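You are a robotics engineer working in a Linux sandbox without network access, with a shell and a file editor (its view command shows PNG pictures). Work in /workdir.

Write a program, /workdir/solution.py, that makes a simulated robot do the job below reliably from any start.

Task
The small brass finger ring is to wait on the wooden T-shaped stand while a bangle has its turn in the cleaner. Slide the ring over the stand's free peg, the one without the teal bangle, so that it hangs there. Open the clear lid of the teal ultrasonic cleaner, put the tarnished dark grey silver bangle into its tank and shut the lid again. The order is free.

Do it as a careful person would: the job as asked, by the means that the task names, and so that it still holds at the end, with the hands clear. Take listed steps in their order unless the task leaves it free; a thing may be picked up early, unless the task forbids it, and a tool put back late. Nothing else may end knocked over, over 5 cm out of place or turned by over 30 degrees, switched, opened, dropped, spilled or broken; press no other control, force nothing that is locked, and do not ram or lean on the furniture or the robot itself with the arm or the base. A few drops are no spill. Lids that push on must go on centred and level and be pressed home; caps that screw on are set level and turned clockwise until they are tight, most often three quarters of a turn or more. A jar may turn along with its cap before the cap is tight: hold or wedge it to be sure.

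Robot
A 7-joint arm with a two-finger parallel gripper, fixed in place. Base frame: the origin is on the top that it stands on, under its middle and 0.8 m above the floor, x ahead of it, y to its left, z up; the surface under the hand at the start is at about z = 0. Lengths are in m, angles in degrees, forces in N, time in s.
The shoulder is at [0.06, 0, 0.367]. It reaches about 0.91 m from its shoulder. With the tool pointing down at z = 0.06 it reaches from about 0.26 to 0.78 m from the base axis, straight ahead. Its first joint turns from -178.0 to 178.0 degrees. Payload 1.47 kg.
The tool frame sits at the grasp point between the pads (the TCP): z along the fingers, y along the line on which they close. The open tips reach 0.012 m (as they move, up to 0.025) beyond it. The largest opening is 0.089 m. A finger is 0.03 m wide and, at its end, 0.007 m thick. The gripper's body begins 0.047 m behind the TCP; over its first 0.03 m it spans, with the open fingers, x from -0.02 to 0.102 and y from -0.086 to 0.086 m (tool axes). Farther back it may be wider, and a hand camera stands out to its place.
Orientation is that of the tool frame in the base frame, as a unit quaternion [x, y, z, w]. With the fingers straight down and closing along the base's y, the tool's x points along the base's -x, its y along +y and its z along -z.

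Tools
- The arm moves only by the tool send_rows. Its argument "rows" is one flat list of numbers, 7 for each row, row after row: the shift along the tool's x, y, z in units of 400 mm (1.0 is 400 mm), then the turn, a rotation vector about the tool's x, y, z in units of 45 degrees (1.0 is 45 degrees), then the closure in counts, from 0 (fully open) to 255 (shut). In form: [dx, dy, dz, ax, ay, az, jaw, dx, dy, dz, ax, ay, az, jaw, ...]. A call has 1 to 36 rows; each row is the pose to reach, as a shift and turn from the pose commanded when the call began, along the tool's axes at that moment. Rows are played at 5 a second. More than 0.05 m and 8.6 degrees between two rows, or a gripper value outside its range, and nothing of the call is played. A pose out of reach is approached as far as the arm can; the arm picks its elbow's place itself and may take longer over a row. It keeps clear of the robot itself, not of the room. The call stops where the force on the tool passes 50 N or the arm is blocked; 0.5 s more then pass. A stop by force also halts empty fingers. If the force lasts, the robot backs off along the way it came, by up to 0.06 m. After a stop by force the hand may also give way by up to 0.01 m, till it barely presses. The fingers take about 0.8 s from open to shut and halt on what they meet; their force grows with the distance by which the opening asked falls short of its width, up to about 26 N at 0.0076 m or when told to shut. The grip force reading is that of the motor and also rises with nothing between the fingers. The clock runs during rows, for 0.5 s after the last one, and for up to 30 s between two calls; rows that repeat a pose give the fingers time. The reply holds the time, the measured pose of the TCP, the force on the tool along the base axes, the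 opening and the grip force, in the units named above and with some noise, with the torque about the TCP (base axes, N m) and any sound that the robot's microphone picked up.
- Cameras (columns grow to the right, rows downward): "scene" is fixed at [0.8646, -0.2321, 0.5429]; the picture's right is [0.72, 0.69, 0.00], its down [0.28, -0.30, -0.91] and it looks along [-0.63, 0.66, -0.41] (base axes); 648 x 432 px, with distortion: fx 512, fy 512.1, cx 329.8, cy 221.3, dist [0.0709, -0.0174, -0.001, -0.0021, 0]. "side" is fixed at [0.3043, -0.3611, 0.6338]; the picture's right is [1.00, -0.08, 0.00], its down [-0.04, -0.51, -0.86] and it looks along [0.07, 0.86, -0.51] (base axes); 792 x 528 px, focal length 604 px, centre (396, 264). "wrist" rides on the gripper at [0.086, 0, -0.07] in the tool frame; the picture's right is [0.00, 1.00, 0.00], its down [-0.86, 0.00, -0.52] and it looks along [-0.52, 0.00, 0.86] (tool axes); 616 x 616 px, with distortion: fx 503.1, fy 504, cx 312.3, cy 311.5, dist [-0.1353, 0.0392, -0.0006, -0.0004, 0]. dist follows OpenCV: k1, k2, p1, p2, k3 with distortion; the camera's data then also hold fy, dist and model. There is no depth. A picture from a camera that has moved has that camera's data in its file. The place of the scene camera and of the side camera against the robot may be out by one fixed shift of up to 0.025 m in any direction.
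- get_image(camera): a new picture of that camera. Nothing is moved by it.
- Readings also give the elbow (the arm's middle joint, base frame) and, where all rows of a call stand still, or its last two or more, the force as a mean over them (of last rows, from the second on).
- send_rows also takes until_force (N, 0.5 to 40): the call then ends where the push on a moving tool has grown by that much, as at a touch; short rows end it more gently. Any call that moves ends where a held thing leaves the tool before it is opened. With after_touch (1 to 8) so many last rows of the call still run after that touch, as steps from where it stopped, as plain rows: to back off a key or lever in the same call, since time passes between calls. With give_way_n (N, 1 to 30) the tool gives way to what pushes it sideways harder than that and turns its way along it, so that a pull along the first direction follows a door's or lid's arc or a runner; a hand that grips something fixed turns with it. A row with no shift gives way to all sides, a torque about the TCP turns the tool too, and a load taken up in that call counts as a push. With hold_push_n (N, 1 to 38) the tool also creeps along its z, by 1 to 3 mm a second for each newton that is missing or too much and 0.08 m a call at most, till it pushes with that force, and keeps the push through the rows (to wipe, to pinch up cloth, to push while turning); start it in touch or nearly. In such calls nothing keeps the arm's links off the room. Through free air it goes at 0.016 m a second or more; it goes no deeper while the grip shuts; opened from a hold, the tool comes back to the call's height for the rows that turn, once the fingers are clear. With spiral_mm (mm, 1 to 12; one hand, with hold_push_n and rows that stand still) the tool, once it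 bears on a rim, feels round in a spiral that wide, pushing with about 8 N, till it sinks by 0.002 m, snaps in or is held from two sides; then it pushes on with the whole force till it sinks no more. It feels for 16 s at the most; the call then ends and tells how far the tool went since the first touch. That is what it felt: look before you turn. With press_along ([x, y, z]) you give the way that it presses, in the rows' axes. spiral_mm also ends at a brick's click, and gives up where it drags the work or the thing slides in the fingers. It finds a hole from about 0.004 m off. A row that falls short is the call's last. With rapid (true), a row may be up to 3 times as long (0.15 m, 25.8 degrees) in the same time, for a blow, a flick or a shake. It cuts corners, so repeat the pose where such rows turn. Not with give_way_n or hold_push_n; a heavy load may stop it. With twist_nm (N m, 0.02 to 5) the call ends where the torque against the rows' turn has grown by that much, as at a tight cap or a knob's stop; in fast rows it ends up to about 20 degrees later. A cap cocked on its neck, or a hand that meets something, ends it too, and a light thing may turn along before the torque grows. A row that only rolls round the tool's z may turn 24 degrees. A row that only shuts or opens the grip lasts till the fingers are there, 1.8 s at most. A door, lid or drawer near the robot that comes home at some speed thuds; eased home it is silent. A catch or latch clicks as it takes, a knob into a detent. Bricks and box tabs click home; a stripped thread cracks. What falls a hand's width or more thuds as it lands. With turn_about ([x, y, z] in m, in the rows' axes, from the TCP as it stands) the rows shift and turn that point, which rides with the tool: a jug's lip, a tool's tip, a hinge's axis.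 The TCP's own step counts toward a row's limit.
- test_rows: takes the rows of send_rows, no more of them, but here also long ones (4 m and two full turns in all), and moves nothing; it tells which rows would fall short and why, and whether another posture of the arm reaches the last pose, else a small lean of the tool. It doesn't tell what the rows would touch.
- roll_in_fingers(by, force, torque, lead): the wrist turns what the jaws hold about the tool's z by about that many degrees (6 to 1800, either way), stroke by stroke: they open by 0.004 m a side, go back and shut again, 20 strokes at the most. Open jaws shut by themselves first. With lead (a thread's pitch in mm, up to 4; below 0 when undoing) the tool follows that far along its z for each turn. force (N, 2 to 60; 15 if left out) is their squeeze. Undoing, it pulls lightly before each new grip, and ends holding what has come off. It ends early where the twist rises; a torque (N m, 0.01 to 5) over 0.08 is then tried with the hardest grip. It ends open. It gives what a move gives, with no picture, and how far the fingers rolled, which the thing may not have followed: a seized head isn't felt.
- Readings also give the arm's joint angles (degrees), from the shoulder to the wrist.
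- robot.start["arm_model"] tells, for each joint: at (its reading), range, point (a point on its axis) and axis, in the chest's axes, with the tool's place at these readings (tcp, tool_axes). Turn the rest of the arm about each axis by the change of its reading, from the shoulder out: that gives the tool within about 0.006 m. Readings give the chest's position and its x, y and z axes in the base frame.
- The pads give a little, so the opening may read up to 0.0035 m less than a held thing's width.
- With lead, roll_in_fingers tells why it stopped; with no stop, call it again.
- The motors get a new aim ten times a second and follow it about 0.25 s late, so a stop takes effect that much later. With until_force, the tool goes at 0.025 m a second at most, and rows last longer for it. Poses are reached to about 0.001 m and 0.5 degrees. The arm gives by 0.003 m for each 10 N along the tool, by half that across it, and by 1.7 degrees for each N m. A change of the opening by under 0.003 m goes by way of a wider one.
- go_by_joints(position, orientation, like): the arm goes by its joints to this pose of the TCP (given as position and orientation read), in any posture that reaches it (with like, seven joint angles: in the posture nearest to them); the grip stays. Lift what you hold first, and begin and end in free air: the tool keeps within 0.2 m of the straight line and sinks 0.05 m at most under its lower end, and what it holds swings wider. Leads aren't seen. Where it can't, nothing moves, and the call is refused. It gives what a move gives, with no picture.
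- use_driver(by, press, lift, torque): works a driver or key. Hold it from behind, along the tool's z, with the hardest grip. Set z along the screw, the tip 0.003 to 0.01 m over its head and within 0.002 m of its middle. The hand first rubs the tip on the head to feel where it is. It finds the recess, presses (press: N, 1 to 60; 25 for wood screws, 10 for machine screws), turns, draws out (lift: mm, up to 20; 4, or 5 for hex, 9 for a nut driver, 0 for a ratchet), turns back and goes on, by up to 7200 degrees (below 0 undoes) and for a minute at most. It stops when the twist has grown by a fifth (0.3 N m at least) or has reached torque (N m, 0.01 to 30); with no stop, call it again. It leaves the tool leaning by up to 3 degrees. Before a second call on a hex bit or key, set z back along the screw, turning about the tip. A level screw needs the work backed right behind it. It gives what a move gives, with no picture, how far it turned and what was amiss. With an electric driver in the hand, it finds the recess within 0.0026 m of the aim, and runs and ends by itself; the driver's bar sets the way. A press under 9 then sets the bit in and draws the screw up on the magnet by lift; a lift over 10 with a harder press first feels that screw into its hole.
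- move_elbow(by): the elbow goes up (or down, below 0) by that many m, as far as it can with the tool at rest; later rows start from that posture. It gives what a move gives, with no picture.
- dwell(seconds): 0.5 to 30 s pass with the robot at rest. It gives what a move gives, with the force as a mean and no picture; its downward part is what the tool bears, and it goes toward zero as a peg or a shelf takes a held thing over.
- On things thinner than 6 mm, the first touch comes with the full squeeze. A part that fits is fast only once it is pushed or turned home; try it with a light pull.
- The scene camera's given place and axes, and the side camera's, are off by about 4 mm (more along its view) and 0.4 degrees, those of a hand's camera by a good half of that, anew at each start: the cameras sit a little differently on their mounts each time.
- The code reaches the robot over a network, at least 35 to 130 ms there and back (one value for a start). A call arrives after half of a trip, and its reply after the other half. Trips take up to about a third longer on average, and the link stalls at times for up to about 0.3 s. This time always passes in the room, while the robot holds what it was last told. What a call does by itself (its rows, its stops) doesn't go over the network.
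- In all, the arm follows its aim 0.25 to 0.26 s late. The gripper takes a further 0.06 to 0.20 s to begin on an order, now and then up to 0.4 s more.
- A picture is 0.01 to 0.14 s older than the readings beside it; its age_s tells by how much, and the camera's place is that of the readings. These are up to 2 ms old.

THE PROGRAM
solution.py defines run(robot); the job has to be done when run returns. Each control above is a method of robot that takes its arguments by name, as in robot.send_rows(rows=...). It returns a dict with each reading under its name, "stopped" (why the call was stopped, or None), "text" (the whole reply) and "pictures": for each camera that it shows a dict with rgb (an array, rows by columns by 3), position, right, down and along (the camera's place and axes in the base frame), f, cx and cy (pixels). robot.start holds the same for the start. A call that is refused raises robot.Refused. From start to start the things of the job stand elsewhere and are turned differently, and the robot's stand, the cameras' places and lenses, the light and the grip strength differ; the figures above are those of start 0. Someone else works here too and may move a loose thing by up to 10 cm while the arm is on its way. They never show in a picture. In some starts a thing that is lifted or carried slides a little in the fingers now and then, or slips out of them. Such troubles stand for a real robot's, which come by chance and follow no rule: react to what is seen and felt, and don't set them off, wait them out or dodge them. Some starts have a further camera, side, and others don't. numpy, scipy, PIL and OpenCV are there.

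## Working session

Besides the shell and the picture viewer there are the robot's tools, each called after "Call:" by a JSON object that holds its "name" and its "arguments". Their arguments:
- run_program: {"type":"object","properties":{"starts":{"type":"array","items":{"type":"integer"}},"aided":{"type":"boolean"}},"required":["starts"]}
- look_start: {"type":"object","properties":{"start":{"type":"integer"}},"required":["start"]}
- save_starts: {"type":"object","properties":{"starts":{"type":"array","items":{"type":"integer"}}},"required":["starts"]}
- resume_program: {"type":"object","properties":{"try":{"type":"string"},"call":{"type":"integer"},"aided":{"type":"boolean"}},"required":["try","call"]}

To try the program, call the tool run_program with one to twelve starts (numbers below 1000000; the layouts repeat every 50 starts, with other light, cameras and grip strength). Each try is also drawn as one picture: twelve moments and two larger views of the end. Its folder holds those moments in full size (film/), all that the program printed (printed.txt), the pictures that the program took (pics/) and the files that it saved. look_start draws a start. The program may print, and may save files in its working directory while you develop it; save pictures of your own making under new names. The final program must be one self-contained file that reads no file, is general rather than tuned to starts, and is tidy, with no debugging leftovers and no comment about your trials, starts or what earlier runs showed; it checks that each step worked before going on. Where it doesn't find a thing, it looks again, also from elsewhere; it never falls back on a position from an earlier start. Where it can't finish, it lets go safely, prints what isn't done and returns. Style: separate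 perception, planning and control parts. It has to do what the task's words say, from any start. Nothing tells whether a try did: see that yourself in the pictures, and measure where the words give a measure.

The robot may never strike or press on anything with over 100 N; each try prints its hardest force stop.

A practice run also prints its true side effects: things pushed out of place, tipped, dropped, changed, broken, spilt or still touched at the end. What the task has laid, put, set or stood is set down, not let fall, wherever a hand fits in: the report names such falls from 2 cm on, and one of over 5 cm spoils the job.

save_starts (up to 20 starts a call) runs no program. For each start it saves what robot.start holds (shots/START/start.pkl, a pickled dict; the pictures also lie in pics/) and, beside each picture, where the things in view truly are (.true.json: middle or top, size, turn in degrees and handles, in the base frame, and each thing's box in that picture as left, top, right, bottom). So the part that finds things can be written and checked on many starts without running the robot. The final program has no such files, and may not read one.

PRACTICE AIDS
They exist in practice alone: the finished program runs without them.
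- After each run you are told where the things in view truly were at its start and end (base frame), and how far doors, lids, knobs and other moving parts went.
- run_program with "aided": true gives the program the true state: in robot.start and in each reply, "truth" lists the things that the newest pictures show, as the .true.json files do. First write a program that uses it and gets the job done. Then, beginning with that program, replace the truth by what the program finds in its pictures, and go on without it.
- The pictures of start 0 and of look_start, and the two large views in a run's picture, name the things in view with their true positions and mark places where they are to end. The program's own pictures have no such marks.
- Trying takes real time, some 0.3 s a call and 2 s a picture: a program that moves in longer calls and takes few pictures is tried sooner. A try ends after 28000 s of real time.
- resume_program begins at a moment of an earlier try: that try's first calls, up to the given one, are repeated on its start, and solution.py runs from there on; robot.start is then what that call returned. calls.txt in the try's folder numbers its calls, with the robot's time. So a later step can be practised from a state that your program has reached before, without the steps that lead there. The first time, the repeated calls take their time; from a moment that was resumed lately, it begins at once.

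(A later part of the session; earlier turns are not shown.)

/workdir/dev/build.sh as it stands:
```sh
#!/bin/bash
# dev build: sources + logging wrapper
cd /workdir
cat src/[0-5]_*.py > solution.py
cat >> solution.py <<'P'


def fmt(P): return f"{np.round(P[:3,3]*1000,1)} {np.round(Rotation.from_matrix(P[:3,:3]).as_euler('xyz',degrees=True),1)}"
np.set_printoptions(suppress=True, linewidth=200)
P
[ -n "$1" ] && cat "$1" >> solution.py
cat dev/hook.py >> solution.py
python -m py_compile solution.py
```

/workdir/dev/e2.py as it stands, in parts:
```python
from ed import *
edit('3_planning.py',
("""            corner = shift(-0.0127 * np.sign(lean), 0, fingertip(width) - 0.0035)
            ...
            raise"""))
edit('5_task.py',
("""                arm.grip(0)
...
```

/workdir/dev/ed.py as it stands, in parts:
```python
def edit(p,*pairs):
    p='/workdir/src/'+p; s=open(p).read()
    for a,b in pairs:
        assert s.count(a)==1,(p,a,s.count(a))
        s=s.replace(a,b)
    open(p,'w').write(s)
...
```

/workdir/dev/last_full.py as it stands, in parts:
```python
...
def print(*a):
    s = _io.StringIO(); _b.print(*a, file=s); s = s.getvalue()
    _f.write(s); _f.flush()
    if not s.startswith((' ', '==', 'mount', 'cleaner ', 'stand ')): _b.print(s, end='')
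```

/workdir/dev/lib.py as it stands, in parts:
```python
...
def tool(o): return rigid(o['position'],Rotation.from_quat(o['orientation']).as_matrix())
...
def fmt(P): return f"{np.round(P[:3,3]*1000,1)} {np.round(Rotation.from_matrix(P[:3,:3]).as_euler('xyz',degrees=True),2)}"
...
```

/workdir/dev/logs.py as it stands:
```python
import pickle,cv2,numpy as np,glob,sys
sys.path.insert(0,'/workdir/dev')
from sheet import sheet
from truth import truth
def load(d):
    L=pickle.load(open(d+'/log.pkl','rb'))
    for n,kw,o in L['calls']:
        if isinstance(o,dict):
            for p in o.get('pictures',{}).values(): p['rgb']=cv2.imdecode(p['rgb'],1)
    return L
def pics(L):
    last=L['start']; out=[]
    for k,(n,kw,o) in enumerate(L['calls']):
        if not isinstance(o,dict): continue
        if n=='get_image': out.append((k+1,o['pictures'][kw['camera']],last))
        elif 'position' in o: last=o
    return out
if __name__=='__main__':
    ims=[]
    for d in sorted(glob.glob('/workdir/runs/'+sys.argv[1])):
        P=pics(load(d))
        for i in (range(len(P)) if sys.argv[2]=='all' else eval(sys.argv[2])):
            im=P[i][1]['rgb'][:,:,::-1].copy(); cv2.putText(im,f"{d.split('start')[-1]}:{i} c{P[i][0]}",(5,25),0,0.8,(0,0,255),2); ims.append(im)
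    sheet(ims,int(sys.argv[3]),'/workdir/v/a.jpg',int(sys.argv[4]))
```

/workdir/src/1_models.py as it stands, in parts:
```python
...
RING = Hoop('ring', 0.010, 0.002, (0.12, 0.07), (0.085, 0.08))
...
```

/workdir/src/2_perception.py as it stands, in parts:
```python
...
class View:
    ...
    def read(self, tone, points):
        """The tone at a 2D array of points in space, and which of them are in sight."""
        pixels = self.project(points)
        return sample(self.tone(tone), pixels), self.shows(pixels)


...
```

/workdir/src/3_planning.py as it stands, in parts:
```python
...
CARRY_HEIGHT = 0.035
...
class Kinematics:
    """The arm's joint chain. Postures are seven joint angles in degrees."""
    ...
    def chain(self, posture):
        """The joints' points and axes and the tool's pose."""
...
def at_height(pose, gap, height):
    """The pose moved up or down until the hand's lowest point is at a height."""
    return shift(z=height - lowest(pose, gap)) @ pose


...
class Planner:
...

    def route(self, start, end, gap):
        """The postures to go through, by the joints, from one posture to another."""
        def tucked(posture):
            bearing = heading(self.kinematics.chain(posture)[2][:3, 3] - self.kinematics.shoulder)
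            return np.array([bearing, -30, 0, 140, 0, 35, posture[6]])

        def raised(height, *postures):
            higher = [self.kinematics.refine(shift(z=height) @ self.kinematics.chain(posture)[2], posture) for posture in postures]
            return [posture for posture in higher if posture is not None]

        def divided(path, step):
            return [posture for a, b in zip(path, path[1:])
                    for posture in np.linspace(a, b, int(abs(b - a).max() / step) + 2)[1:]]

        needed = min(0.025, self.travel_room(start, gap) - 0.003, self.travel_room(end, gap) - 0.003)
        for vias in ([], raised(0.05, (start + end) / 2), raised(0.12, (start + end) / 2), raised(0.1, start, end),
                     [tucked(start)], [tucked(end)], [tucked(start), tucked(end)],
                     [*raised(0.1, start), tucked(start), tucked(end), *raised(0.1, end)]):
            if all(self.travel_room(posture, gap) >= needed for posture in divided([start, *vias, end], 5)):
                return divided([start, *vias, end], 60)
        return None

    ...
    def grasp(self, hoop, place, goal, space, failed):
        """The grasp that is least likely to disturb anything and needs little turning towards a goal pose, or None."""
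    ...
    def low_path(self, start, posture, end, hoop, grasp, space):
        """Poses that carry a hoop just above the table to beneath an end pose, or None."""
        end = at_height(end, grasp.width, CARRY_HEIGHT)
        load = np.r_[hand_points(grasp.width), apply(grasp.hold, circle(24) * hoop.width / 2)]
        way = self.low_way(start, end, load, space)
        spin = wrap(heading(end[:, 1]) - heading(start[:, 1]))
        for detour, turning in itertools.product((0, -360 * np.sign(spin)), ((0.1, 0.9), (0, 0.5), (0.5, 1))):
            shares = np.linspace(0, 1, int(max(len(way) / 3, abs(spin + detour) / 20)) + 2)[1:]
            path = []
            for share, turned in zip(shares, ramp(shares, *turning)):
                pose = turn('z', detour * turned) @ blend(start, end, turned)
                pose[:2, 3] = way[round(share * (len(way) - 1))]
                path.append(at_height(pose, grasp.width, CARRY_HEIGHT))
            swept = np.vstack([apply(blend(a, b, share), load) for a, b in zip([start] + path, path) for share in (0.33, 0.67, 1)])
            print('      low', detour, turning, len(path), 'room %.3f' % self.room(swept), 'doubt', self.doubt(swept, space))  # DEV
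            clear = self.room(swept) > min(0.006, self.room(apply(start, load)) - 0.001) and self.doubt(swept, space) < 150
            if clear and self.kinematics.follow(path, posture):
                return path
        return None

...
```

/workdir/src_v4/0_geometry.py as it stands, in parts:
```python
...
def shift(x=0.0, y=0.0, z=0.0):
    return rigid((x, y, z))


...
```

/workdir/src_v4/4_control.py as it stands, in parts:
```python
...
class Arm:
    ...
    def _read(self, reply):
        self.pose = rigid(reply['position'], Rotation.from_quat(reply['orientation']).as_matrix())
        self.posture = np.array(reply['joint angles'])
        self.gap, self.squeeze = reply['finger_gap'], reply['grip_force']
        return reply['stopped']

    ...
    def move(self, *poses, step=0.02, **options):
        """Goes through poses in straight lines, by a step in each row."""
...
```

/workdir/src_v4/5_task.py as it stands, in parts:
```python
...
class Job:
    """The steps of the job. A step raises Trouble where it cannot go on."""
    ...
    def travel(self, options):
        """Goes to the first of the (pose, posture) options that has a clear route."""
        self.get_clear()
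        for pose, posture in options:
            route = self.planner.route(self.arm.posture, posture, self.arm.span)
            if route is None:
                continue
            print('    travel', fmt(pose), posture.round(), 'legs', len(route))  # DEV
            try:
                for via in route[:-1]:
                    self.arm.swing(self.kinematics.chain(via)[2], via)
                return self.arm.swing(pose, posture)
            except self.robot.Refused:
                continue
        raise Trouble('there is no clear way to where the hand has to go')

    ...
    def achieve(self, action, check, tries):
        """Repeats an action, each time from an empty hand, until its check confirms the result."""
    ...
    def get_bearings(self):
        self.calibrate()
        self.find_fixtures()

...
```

View /workdir/runs/031_start30/film.png

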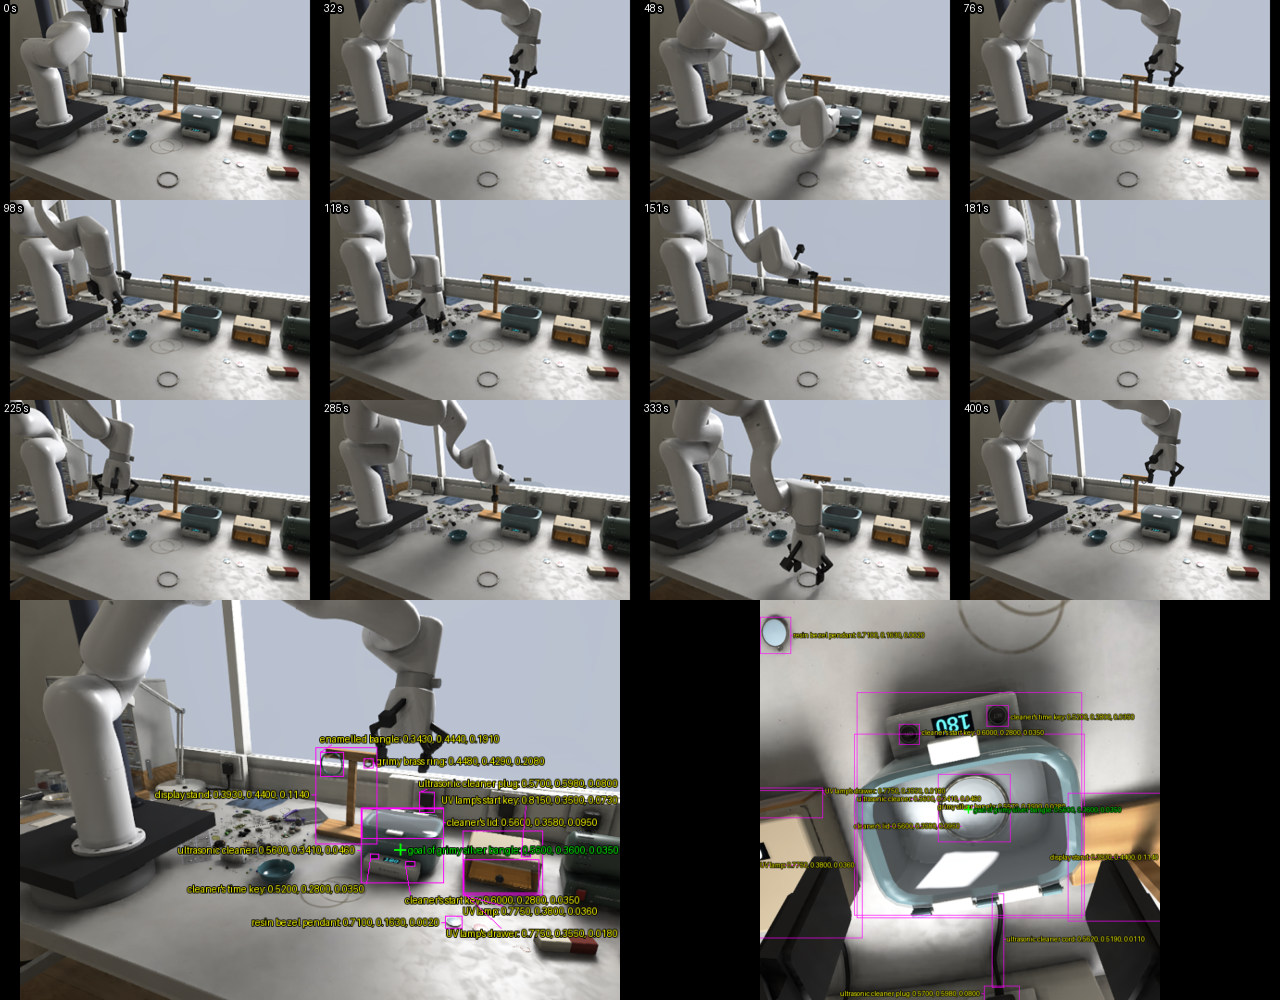

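```bash
cd /workdir && grep -nE "low |reach|gripped|stop|travel" runs/031_start30/dev.txt | sed -n 10,48p | cut -c1-150; cat > dev/t35.py <<'E'
from lib import *
L=load('/workdir/runs/031_start30'); kin=Kinematics(L['start'])
print(L['start']['joint angles'],fmt(tool(L['start'])), kin.low,kin.high)
for n,kw,o in L['calls'][:7]:
    if n=='go_by_joints':
        q=np.array(kw['like']); P=kin.chain(q)
        print(q.round(),fmt(P[2]),P[0][3].round(2),P[0][5].round(2), o if isinstance(o,tuple) else o['joint angles'])
import glob,pickle
for f in sorted(glob.glob('/workdir/shots/*/start.pkl'),key=lambda f:int(f.split('/')[-2])):
    s=pickle.load(open(f,'rb')); print(f.split('/')[-2],s['joint angles'],s['position'])
E
cd dev; python t35.py
```

```text
36:    travel [397.4 310.2 261.2] [-176.2  -70.3   86.6] [  18.    3.    0.  145.   94.   64. -145.] legs 6
39:    travel [281.9  77.2 198.3] [-180.   -31.1  118.2] [  -1.  -21.   -2.  163.   30.   60. -141.] legs 2
41:    travel [298.6  33.4 183.8] [-180.     3.9  -61.9] [  5. -32.   1. 171.   6.  42.  63.] legs 4
44:    reach (255, 0, 0.0325, 0.024, True) cost 0.43
45:    travel [261.6 107.4 164.6] [-180.   -0. -105.] [ 27. -32.   2. 176.   1.  36. 132.] legs 2
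50:    gripped 0.024 10.3 [-0.3 -0.7 -0.3]
51:      low 0 (0.1, 0.9) 8 room 0.014 doubt 179
52:      low 0 (0, 0.5) 8 room 0.014 doubt 154
53:      low 0 (0.5, 1) 8 room 0.014 doubt 158
54:      low -360.0 (0.1, 0.9) 18 room 0.014 doubt 176
55:      low -360.0 (0, 0.5) 18 room 0.014 doubt 255
56:      low -360.0 (0.5, 1) 18 room 0.014 doubt 436
57:    travel [407.5 309.4 165. ] [-180.   -0.  -90.] [ 43.  14.  -1. 129.   0.  37. 131.] legs 1
58:   [stop] 74 go_by_joints the held thing left the tool; the commanded pose is now the measured one
61:    travel [396.8 310.4 260.9] [-175.8  -70.2   86.1] [  18.    3.    0.  145.   95.   64. -145.] legs 5
65:    travel [397.1 310.8 260.7] [-175.4  -70.2   85.9] [  18.    4.    0.  145.   94.   64. -145.] legs 1
68:    travel [328.9 140.5 196.3] [-180.   -31.1  124.5] [  11.   -8.   -1.  152.   34.   56. -139.] legs 2
70:    travel [334.4  39.5 183.8] [-180.     3.9  -64.4] [  6. -22.   0. 165.   6.  39.  66.] legs 4
73:    reach (240, 0, 0.0325, 0.024, True) cost 0.41
74:    travel [300.7 115.  164.6] [ 180.    0. -120.] [ 24. -21.   1. 169.   1.  32. 145.] legs 2
79:    gripped 0.024 10.8 [-0.1  0.1 -0.3]
80:      low 0 (0.1, 0.9) 8 room 0.014 doubt 11
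81:   [stop] 108 send_rows stopped in row 4: the held thing left the tool; the commanded pose is now the measured one
82:hang_ring: stopped in row 4: the held thing left the tool; the commanded pose is now the measured one
84:    travel [397.  310.7 260.7] [-175.4  -70.2   85.9] [  18.    4.    0.  145.   94.   64. -145.] legs 5
88:    travel [397.  310.8 260.5] [-175.5  -70.3   86. ] [  18.    4.    0.  145.   95.   64. -145.] legs 1
91:    travel [299.7 128.7 196.3] [-180.   -31.1  126. ] [  10.  -14.   -2.  157.   33.   57. -140.] legs 2
93:    travel [273.  108.8 200. ] [-180.   -13.1 -103.9] [ 32. -27.   2. 164. -10.  53. 144.] legs 5
96:    reach (240, 0, 0.0325, 0.024, True) cost 1.90
97:    travel [275.7 123.9 164.6] [ 180.    0. -120.] [ 24. -26.   7. 172.   6.  34. 146.] legs 1
102:    gripped 0.0237 11.0 [ 0.1  0.4 -0.2]
103:      low 0 (0.1, 0.9) 8 room 0.014 doubt 17
117:    travel [397.  310.5 260.8] [-175.5  -70.3   85.9] [  18.    3.    0.  145.   95.   64. -145.] legs 3
122:    travel [558.  -49.5 198.3] [-180.   -31.1   88.5] [ -20.   22.    3.  113.   34.   59. -127.] legs 2
124:    travel [552.  -95.5 183.8] [-180.     3.9  -91.5] [-12.  18.  -0. 120.   6.  44.  75.] legs 4
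127:    reach (255, 0, 0.08, 0.068, True) cost 0.09
128:    travel [556.3 -12.9 155.5] [-180.    0. -105.] [ -0.  20.  -1. 122.   1.  38. 103.] legs 1
133:    gripped 0.0675 10.7 [-0.5 -1.2 -0.4]
134:      low 0 (0.1, 0.9) 8 room 0.012 doubt 0
[-90.8, -59.5, 46.5, 118.7, 40.6, 106.0, 130.6] [393.  -28.7 451.3] [180.   0. 180.] [-175. -116. -175.   -3. -175.  -95. -175.] [175. 118. 175. 181. 175. 178. 175.]
[-66. -54.  31. 131.  27.  80.  87.] [377.2 -89.3 480.7] [-161.76    1.15 -129.45] [-0.    0.2   0.57] [0.26 0.01 0.69] ('refused', 'it found no way there; nothing moved')
[-56. -54.  31. 131.  27.  80.  87.] [387.9 -32.9 480.7] [-161.76    1.15 -119.45] [-0.04  0.19  0.57] [0.26 0.04 0.69] ('refused', 'it found no way there; nothing moved')
[-76. -54.  31. 131.  27.  80.  87.] [ 356.9 -143.1  480.7] [-161.76    1.15 -139.45] [0.03 0.21 0.57] [ 0.26 -0.03  0.69] ('refused', 'it found no way there; nothing moved')
[-46. -54.  31. 131.  27.  80.  87.] [388.6  24.5 480.7] [-161.76    1.15 -109.45] [-0.07  0.17  0.57] [0.25 0.07 0.69] [-44.1, -53.6, 30.4, 131.4, 26.0, 79.4, 88.0]
[ -0. -49.  15. 144.  14.  54.  43.] [401.6 118.1 465.2] [-156.44  -20.39  -39.64] [-0.13  0.01  0.6 ] [0.21 0.08 0.64] [-0.2, -49.1, 15.4, 143.8, 13.3, 53.8, 43.3]
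[ 45. -44.  -0. 157.   0.  27.  -0.] [340.8 280.9 414.7] [-179.98  -40.08   45.03] [-0.06 -0.12  0.61] [0.19 0.13 0.55] [44.7, -44.0, 0.4, 156.5, 0.1, 27.4, -0.1]
0 [73.5, -33.5, -36.1, 120.9, -19.0, 87.4, -136.9] [0.3785, 0.1398, 0.4458]
1 [71.1, -26.6, 9.7, 128.3, 4.4, 78.0, -101.2] [0.1009, 0.3429, 0.4095]
2 [51.5, -29.0, -10.9, 120.6, -5.3, 87.9, -137.8] [0.3245, 0.1952, 0.4664]
3 [62.7, -10.9, 6.7, 122.2, 1.4, 68.7, -111.2] [0.2036, 0.3942, 0.3652]
4 [70.0, -17.7, 7.1, 114.5, 2.2, 83.1, -103.5] [0.137, 0.3792, 0.4506]
5 [60.1, -30.6, -23.9, 134.4, -12.4, 74.4, -137.4] [0.3499, 0.1717, 0.3775]
6 [42.3, -8.0, 9.0, 102.2, 1.3, 85.8, -128.9] [0.3264, 0.3439, 0.4696]
7 [67.7, -58.8, -51.2, 131.8, -41.9, 93.0, -147.9] [0.3884, -0.0548, 0.3762]
8 [77.8, -15.8, 5.8, 119.8, 1.6, 75.9, -97.0] [0.0987, 0.3964, 0.4079]
9 [62.2, -54.4, -49.0, 129.8, -37.9, 92.1, -153.2] [0.3863, -0.0665, 0.3924]
10 [70.5, -59.4, -49.8, 136.1, -41.2, 91.0, -141.5] [0.3778, -0.0147, 0.363]
11 [74.0, -7.7, 5.3, 104.1, 0.7, 83.6, -100.9] [0.1381, 0.4305, 0.4565]
12 [72.4, -54.6, -49.4, 129.9, -38.3, 92.1, -143.3] [0.3938, -0.0105, 0.3912]
13 [33.6, -6.4, 4.8, 105.8, 0.5, 80.6, -141.6] [0.4077, 0.2793, 0.4376]
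14 [62.3, -23.6, 7.0, 130.3, 2.9, 73.2, -112.1] [0.1786, 0.3378, 0.3847]
15 [79.4, -41.2, -41.6, 122.3, -25.9, 90.7, -134.7] [0.3824, 0.1058, 0.4406]
16 [63.9, -7.1, 8.3, 109.9, 1.0, 77.1, -108.2] [0.1918, 0.4237, 0.4162]
17 [79.2, -48.6, -52.7, 127.3, -36.7, 87.7, -140.1] [0.4163, 0.0314, 0.3864]
18 [82.8, -58.9, -48.6, 126.6, -40.5, 98.4, -134.6] [0.3914, 0.0175, 0.41]
19 [59.8, -9.9, 8.8, 110.1, 1.5, 79.7, -111.8] [0.2099, 0.4019, 0.4326]
20 [72.1, -50.6, -49.1, 134.2, -35.8, 85.5, -140.9] [0.3909, 0.0245, 0.3682]
21 [40.1, -12.0, 2.7, 111.5, 0.6, 80.5, -137.3] [0.364, 0.2859, 0.4376]
22 [72.9, -59.2, -40.8, 123.0, -35.6, 105.4, -141.7] [0.3587, -0.0254, 0.4562]
23 [57.2, -9.9, 7.5, 107.8, 1.3, 82.0, -115.6] [0.2372, 0.3895, 0.4467]
24 [43.8, -12.7, -5.9, 111.8, -1.3, 80.9, -141.8] [0.39, 0.2489, 0.4397]
25 [84.9, -48.3, -51.7, 131.4, -36.1, 84.7, -131.3] [0.3973, 0.087, 0.3704]
26 [38.9, -10.5, -0.9, 109.3, -0.2, 81.3, -142.0] [0.3949, 0.2605, 0.4424]
27 [82.2, -26.6, -44.9, 112.7, -18.5, 87.1, -138.5] [0.4157, 0.1586, 0.4544]
28 [52.5, -35.2, -17.5, 133.4, -10.1, 80.7, -140.3] [0.3313, 0.1505, 0.4088]
29 [74.2, -54.2, -48.3, 129.2, -37.3, 92.8, -141.2] [0.3914, 0.0039, 0.3983]
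30 [-90.8, -59.5, 46.5, 118.7, 40.6, 106.0, 130.6] [0.393, -0.0287, 0.4513]
31 [53.4, 4.7, 6.7, 91.8, -0.5, 83.5, -119.9] [0.3129, 0.4327, 0.4465]
32 [72.3, -52.8, -56.3, 121.1, -41.8, 93.7, -153.2] [0.4296, -0.0787, 0.4009]
33 [64.7, -25.3, 6.0, 124.3, 2.6, 81.0, -110.3] [0.1664, 0.3328, 0.4299]
34 [52.2, 4.6, 6.7, 91.1, -0.5, 84.3, -121.0] [0.321, 0.4268, 0.4513]
```

```bash
cd /workdir && grep -c refused runs/0[23]*/dev.txt | grep -v ":0"; cat dev/t27.py; grep -h "low " runs/03[01]*/dev.txt runs/029*/dev.txt | awk '{print $NF}' | tr '\n' ' '
```

```text
runs/031_start30/dev.txt:3
from lib import *
import re
def cases(pat):
    for d in sorted(glob.glob('/workdir/runs/'+pat)):
        L=load(d); P=pics(L); V=views(d)
        C=[(k+1,n,o) for k,(n,kw,o) in enumerate(L['calls']) if isinstance(o,dict) and n!='get_image']
        txt=open(d+'/dev.txt').read(); m=re.search(r'  cleaner \[\s*([-\d.]+)\s+([-\d.]+)',txt); c=shift(float(m[1])/1000,float(m[2])/1000)
        for i,(k,n,o) in enumerate(C):
            if i and o['grip_force']>3 and C[i-1][2]['grip_force']<3 and o['position'][2]<0.05:
                vs=[v for (kk,_,_),v in zip(P,V) if kk<k][1:]
                vs=vs[:2]+vs[2:][-20:]
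                yield d[-11:]+':%d'%k,L,c,vs,(RING if o['finger_gap']<0.03 else BANGLE),o,C[i+1][2]
ims=[]
for n,L,c,vs,hoop,o,o2 in cases(sys.argv[1]):
    place=shift(*o['position'][:2],0.002); sp=FreeSpace(vs,hoop,place)
    w=World(); w.cleaner=c; w.stand=c@shift(-0.17,0.08); w.lid=98; w.free_peg=PEG_X
    kin=Kinematics(L['start']); pl=Planner(kin,w,NOM)
    g=next(x for x in grasps_on(hoop))
    goal=(at_cleaner(c,-RIM_SPOT[0]-0.08,-0.05,OVER_RIM) if hoop is RING else at_cleaner(c,0,-0.145,OVER_RIM))@inverse(g.hold)
    start=at_height(tool(o),g.width,CARRY_HEIGHT)
    t=time.time(); print(n,hoop.name); r=pl.low_path(start,np.array(o2['joint angles']),goal,hoop,g,sp); print("   ->",r and len(r),'%.1fs'%(time.time()-t))
    grid=plane_grid(c@shift(-0.03,-0.16),0.32,0.002)[::-1]
    mos=np.zeros(grid.shape); best=np.full(grid.shape[:2],-1.)
    for v in vs:
        px=v.project(grid); ok=v.shows(px); q=unit(v.pose[:3,3]-grid)[...,2]*ok
        mos[q>best]=sample(v.rgb,px)[q>best][:,::-1]*ok[q>best][:,None]; best=np.maximum(best,q)
    free=~sp.doubts(grid+[0,0,0.036]); mos[~free]=0.6*mos[~free]+0.4*np.array((255,0,0))
    im=mos.astype(np.uint8).copy()
    px=lambda P:(int((P[0,3]-grid[0,0,0])/0.002),int(-(P[1,3]-grid[0,0,1])/0.002))
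    cv2.circle(im,px(place),8,(0,255,0),1)
    if r:
        for a,b in zip([start]+r,r): cv2.line(im,px(a),px(b),(0,0,255),1)
    cv2.putText(im,n+' %s'%(r and len(r)),(5,15),0,0.5,(0,255,255),1); ims.append(im)
sheet(ims[:20],5,'/workdir/v/a.jpg',380)
0 0 0 0 0 0 0 2 0 0 0 0 0 0 8 0 0 0 1 0 5 0 0 0 101 0 0 0 0 0 179 154 158 176 255 436 11 17 0 0 0 0 0 0 0 4 0 0 0 6 0 5 0 0 0 0 0 
```

```bash
cd /workdir && python - <<'E'
import sys; sys.path.insert(0,'dev')
from ed import *
edit('3_planning.py',
("""        for detour, turning in itertools.product((0, -360 * np.sign(spin)), ((0.1, 0.9), (0, 0.5), (0.5, 1))):
""","""        for height, detour, turning in itertools.product(
                (CARRY_HEIGHT, 0.06), (0, -360 * np.sign(spin)), ((0.1, 0.9), (0, 0.5), (0.5, 1))):
"""),
("path.append(at_height(pose, grasp.width, CARRY_HEIGHT))","path.append(at_height(pose, grasp.width, height))"),
("print('      low', detour,","print('      low', height, detour,"),
('''    def route(self, start, end, gap):
        """The postures to go through, by the joints, from one posture to another."""''',
'''    def route(self, start, end, gap, stride):
        """The postures to go through from one posture to another, at most a stride in degrees apart, or None."""'''),
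("return divided([start, *vias, end], 60)","return divided([start, *vias, end], stride)"))
edit('5_task.py',
("""        for pose, posture in options:
            route = self.planner.route(self.arm.posture, posture, self.arm.span)
""","""        for stride, (pose, posture) in itertools.product((60, 100, 35), options):
            route = self.planner.route(self.arm.posture, posture, self.arm.span, stride)
"""),
('''"""Goes to the first of the (pose, posture) options that has a clear route."""''',
'''"""Goes to the first of the (pose, posture) options that has a clear route which the robot accepts."""'''))
E
cd dev; python t27.py "031_start30" | cut -c1-100; cat x_nook.py | head -30
```

```text
031_start30:71 ring
      low 0.035 0 (0.1, 0.9) 8 room 0.018 doubt 123
   -> 8 0.9s
031_start30:106 ring
      low 0.035 0 (0.1, 0.9) 8 room 0.018 doubt 14
   -> 8 1.0s
031_start30:141 ring
      low 0.035 0 (0.1, 0.9) 7 room 0.018 doubt 4
   -> 7 0.7s
031_start30:194 bangle
      low 0.035 0 (0.1, 0.9) 8 room 0.012 doubt 0
   -> 8 0.8s


_POS = eval(open('/workdir/dev/startpos.txt').read())
_SCN = eval(open('/workdir/dev/scn.txt').read())
def run(robot):
    n = min(_POS, key=lambda k: np.linalg.norm(np.subtract(_POS[k], robot.start['position'])))
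    name, x, y, z, yaw, pitch = _SCN[n]
    hoop = RING if name == 'ring' else BANGLE
    job = Job(robot); job.get_bearings(); job.open_lid(); job.look_at_stand()
    c = job.world.cleaner
    goal = c @ shift(x / 1000, y / 1000, z / 1000) @ turn('z', yaw) @ turn('y', pitch) @ DOWN
    while not job.held: job.guarded(job.pick, hoop, goal); job.guarded(job.check_hold)
    pose = goal @ inverse(job.held[1].hold)
    job.get_clear(); top = at_height(pose, hoop.width, 0.14); job.arm.move(shift(*(top - job.arm.aim)[:3, 3] * [1, 0, 1]) @ rigid(job.arm.aim[:3, 3], top[:3, :3]), top)
    job.arm.mark()
    job.arm.feel(pose, force=3)
    job.arm.grip(hoop.width + 0.004); job.held = None
    job.world.sightings[hoop] = [shift(*goal[:2, 3])]
    print('left it at', fmt(inverse(c) @ job.arm.pose))
    print('result', job.achieve(job.hang_ring, job.ring_hangs, 3) if hoop is RING else job.achieve(job.load_bangle, job.bangle_is_loaded, 3))
```

View /workdir/v/a.jpg

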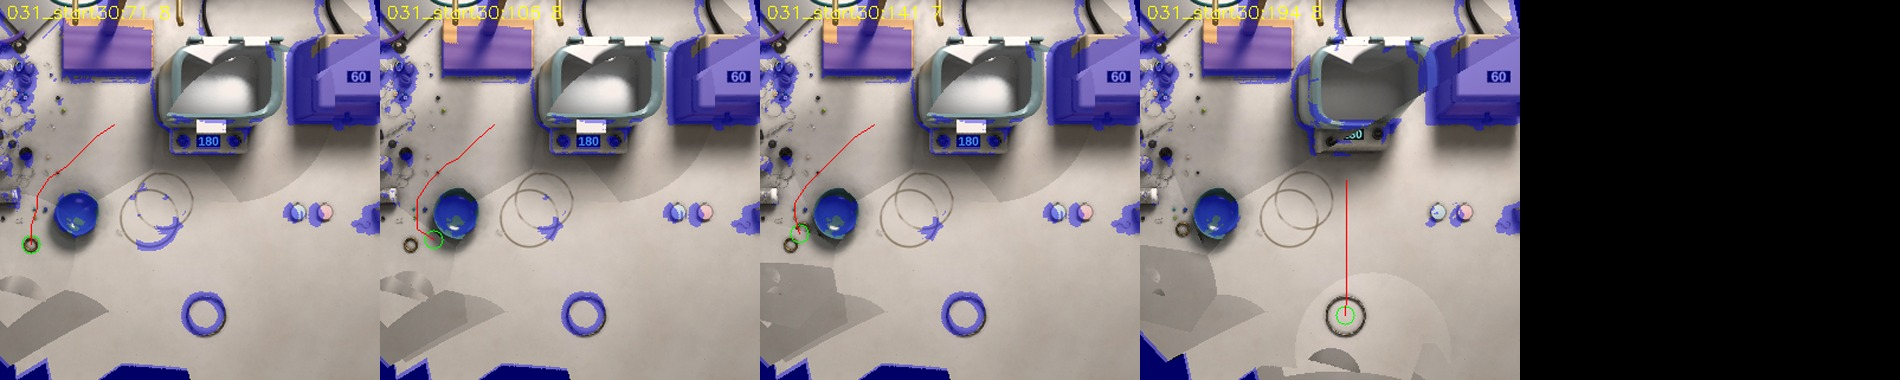

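```bash
cd /workdir && cat > dev/x_resume.py <<'E'


def run(robot):
    import pickle
    now = robot.start
    robot.start = pickle.load(open('/workdir/runs/030_start4/log.pkl', 'rb'))['start']
    job = Job(robot); job.arm._read(now); job.arm.aim = job.arm.pose
    job.arm.move(shift(z=0.15) @ job.arm.pose)
    job.get_bearings(); job.world.lid = 97.8
    job.world.sightings[RING] = [shift(0.467, 0.335)]
    print('result', job.achieve(job.hang_ring, job.ring_hangs, 4))
E
dev/build.sh dev/x_resume.py
```

```text
(no output)
```

Call:
{"name": "resume_program", "arguments": {"try": "030_start4", "call": 67}}

```text
start 4: the program ran to its end; ended at 244 s after 69 calls; force stops 0; side effects: none; picture: runs/032_start4/film.png
truly, at the start (base frame, m): grimy brass ring middle [0.317, 0.087, 0.002], turned -86.0 degrees; right peg of the stand top [0.447, 0.43, 0.215], turned 0.0 degrees; cleaner's lid middle [0.56, 0.358, 0.095], turned to -0.0 degrees (shut 0.0, open 100.0); grimy silver bangle middle [0.427, -0.021, 0.002], turned -73.0 degrees; cleaner's tank top [0.56, 0.36, 0.035], turned 0.0 degrees; enamelled bangle middle [0.343, 0.444, 0.191], turned 0.0 degrees; engraved barrel bead middle [0.164, 0.356, 0.006], turned -65.0 degrees; engraved barrel bead middle [0.136, 0.339, 0.005], turned 99.0 degrees; wire hoop middle [0.122, 0.412, 0.004], turned 62.0 degrees; spiral bead earring middle [0.199, 0.392, 0.006], turned 0.0 degrees; abalone shell middle [0.154, 0.457, 0.008], turned 0.0 degrees; wire hoop middle [0.123, 0.413, 0.003], turned 80.0 degrees; brooch needle middle [0.17, 0.383, 0.002], turned to -0.0 degrees (shut 0.0, open 120.0); zigzag tube bead middle [0.133, 0.325, 0.004], turned 71.0 degrees; wire hoop middle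 [0.122, 0.411, 0.002], turned 65.0 degrees; zigzag tube bead middle [0.145, 0.322, 0.004], turned -173.0 degrees
truly, at the end (base frame, m): grimy brass ring middle [0.448, 0.427, 0.208], turned 179.0 degrees; right peg of the stand top [0.448, 0.43, 0.215], turned 0.0 degrees; cleaner's lid middle [0.56, 0.433, 0.161], turned to 97.9 degrees (shut 0.0, open 100.0); grimy silver bangle middle [0.427, -0.021, 0.002], turned -73.0 degrees; cleaner's tank top [0.56, 0.36, 0.035], turned 0.0 degrees; enamelled bangle middle [0.343, 0.444, 0.191], turned 0.0 degrees; display stand middle [0.393, 0.44, 0.114], turned 0.0 degrees; cleaner's time key middle [0.52, 0.28, 0.035], slid to -0.0 (shut 0.0, open 0.002); small glass bead middle [0.316, 0.332, 0.002], turned -21.0 degrees; small glass bead middle [0.306, 0.353, 0.002], turned -83.0 degrees; ear wire middle [0.295, 0.304, 0.001], turned -127.0 degrees; jump ring middle [0.295, 0.33, 0.0], turned 137.0 degrees; ultrasonic cleaner middle [0.56, 0.341, 0.046], turned 0.0 degrees; small wooden bead middle [0.295, 0.392, 0.002], turned -152.0 degrees; beaded ball middle [0.254, 0.26, 0.011], turned 32.0 degrees; ear wire middle [0.259, 0.326, 0.001], turned 0.0 degrees
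truly, parts that move: cleaner's lid turns from 0 (shut) to 100 (open) degrees: -0 at the start, -0 to 97.9 on the way, 97.9 at the end; brooch needle turns from 0 (shut) to 120 (open) degrees: -0 at the start, -0 to -0 on the way, -0 at the end; threaded glass bead turns from -152 (shut) to 168 (open) degrees: -0 at the start, -0 to -0 on the way, -0 at the end; cleaner's time key slides from 0 (shut) to 2 (open) mm: -0 at the start, -0 to -0 on the way, -0 at the end; earring hook turns from -100 (shut) to 100 (open) degrees: -0 at the start, -0 to -0 on the way, -0 at the end; cleaner's start key slides from 0 (shut) to 2 (open) mm: -0 at the start, -0 to -0 on the way, -0 at the end; UV lamp's start key slides from 0 (shut) to 2 (open) mm: -0 at the start, -0 to -0 on the way, -0 at the end; UV lamp's drawer slides from 0 (shut) to 85 (open) mm: 0 at the start, 0 to 0 on the way, 0 at the end
result True
```

```bash
cd /workdir && cut -c1-140 runs/032_start4/dev.txt | grep -vE "trim|travel" | head -50; sed -n 64,72p runs/032_start4/calls.txt
```

```text
mount [ 0.6 -1.4  2.5] [ 0.  -0.  -0.1] 0.7706422018348624
    ring [0.3818 0.3335 0.002 ] strength 1.06 support 1.00 96 [0.089 0.045] mismatch 0.48
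    bangle [ 0.4264 -0.0194  0.002 ] strength 0.44 support 0.98 96 [0.026 0.014] mismatch 0.45
cleaner 0.95 [0.82, 0.75] 353
stand 0.85 0.97 365
== hang_ring
  stand [389.  441.1   1.6] [0.2 1.7 0.2] support 0.95 466
    teal 0.99 0.00
    ring [0.3819 0.3314 0.002 ] strength 1.39 support 1.00 96 [0.115 0.057] mismatch 0.18
    ring [0.4614 0.4909 0.002 ] strength 0.15 support 0.24 96 [0.066 0.05 ] mismatch 0.68
    ring [0.4259 0.4917 0.002 ] strength 0.12 support 0.21 96 [0.072 0.056] mismatch 0.59
    ring [0.4443 0.4917 0.002 ] strength 0.12 support 0.23 96 [0.07  0.052] mismatch 0.63
    ring [0.4589 0.489  0.0177] strength 0.10 support 0.18 96 [0.066 0.049] mismatch 0.69
    ring [0.3819 0.3314 0.002 ] strength 1.41 support 1.00 96 [0.115 0.057] mismatch 0.18
    ring [0.4613 0.491  0.002 ] strength 0.14 support 0.26 96 [0.066 0.05 ] mismatch 0.68
    ring [0.4446 0.4913 0.002 ] strength 0.13 support 0.25 96 [0.071 0.052] mismatch 0.62
    ring [0.3692 0.4917 0.002 ] strength 0.11 support 0.23 96 [0.081 0.061] mismatch 0.47
    ring [0.3531 0.4918 0.002 ] strength 0.11 support 0.25 96 [0.078 0.058] mismatch 0.51
    ring [0.4589 0.489  0.0177] strength 0.10 support 0.18 96 [0.066 0.049] mismatch 0.69
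    ring [0.3841 0.3319 0.002 ] strength 1.62 support 0.84 96 [0.118 0.054] mismatch 0.20
    reach (270, 0, 0.0325, 0.024, True) cost 0.24
    ring [0.3833 0.3311 0.002 ] strength 1.98 support 0.89 96 [0.149 0.071] mismatch 0.34
    ring [0.3832 0.3312 0.002 ] strength 2.12 support 0.88 96 [0.149 0.073] mismatch 0.35
    touch [-0.1 -0.5  0.2] growth 0.0004
    gripped 0.0239 10.0 [-0.1 -0.4 -0.2]
      low 0.035 0 (0.1, 0.9) 2 room 0.014 doubt 0
    rim touch [ 1.  -1.5 -0.1] 0.0239 10.4
    straight 0.01991513037636531
    held ring [ 1.8 -0.3 13. ] [-0.6 -1.2  0. ] support 0.65 77 gap 0.0236
  stand [389.6 441.1   1.9] [ 0.2  1.6 -0.3] tip [447.6 402.5 218.2] support 0.88 831
    held ring [ 2.8 -0.3 12.2] [-0.3 -0.7  0. ] support 0.59 78 gap 0.0236
  ring on peg [  0.5 -15.7  -3.7] support 0.92 405
  stand [389.1 441.1   1.3] [0.1 1.7 0. ] support 0.92 464
    teal 0.99 0.00
    hanging [ 52.4 -12.1 206.9] [91.2 -0.   2.6] support 0.64 96
result True
64 123.7 s send_rows
65 125.6 s send_rows
66 127.0 s send_rows
67 128.9 s send_rows
68 131.5 s send_rows
69 133.3 s go_by_joints
70 134.9 s go_by_joints
71 136.6 s go_by_joints
72 137.6 s dwell
```

```bash
cd /workdir && cat dev/scn.txt; cat dev/startpos.txt | cut -c1-300; echo "{0:('c',-108,2,0),3:('c',-104,-8,0),8:('c',-100,-22,0),11:('c',-92,-22,0),12:('c',-110,12,0),13:('c',-84,-22,0)}" > dev/scn.txt; dev/build.sh dev/x_drop.py; python -c "
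P=eval(open('dev/startpos.txt').read()); print(sorted(P))"
```

```text
{3:('cleaner',-50,-8,0), 8:('stand',52,-50,220), 9:('stand',52,-60,222), 11:('stand',52,-44,222)}
{3: [0.2036, 0.3942, 0.3652], 8: [0.0987, 0.3964, 0.4079], 11: [0.1381, 0.4305, 0.4565], 12: [0.3938, -0.0105, 0.3912], 21: [0.364, 0.2859, 0.4376], 9: [0.3863, -0.0665, 0.3924], 13: [0.4077, 0.2793, 0.4376], 14: [0.1786, 0.3378, 0.3847], 16: [0.1918, 0.4237, 0.4162], 19: [0.2099, 0.4019, 0.4326], 2
[3, 8, 9, 11, 12, 13, 14, 16, 19, 21, 24]
```

```bash
cd /workdir && echo "{14:('c',-108,2,0),3:('c',-104,-8,0),8:('c',-100,-22,0),11:('c',-92,-22,0),12:('c',-110,12,0),13:('c',-84,-22,0)}" > dev/scn.txt; dev/build.sh dev/x_drop.py
```

```text
(no output)
```

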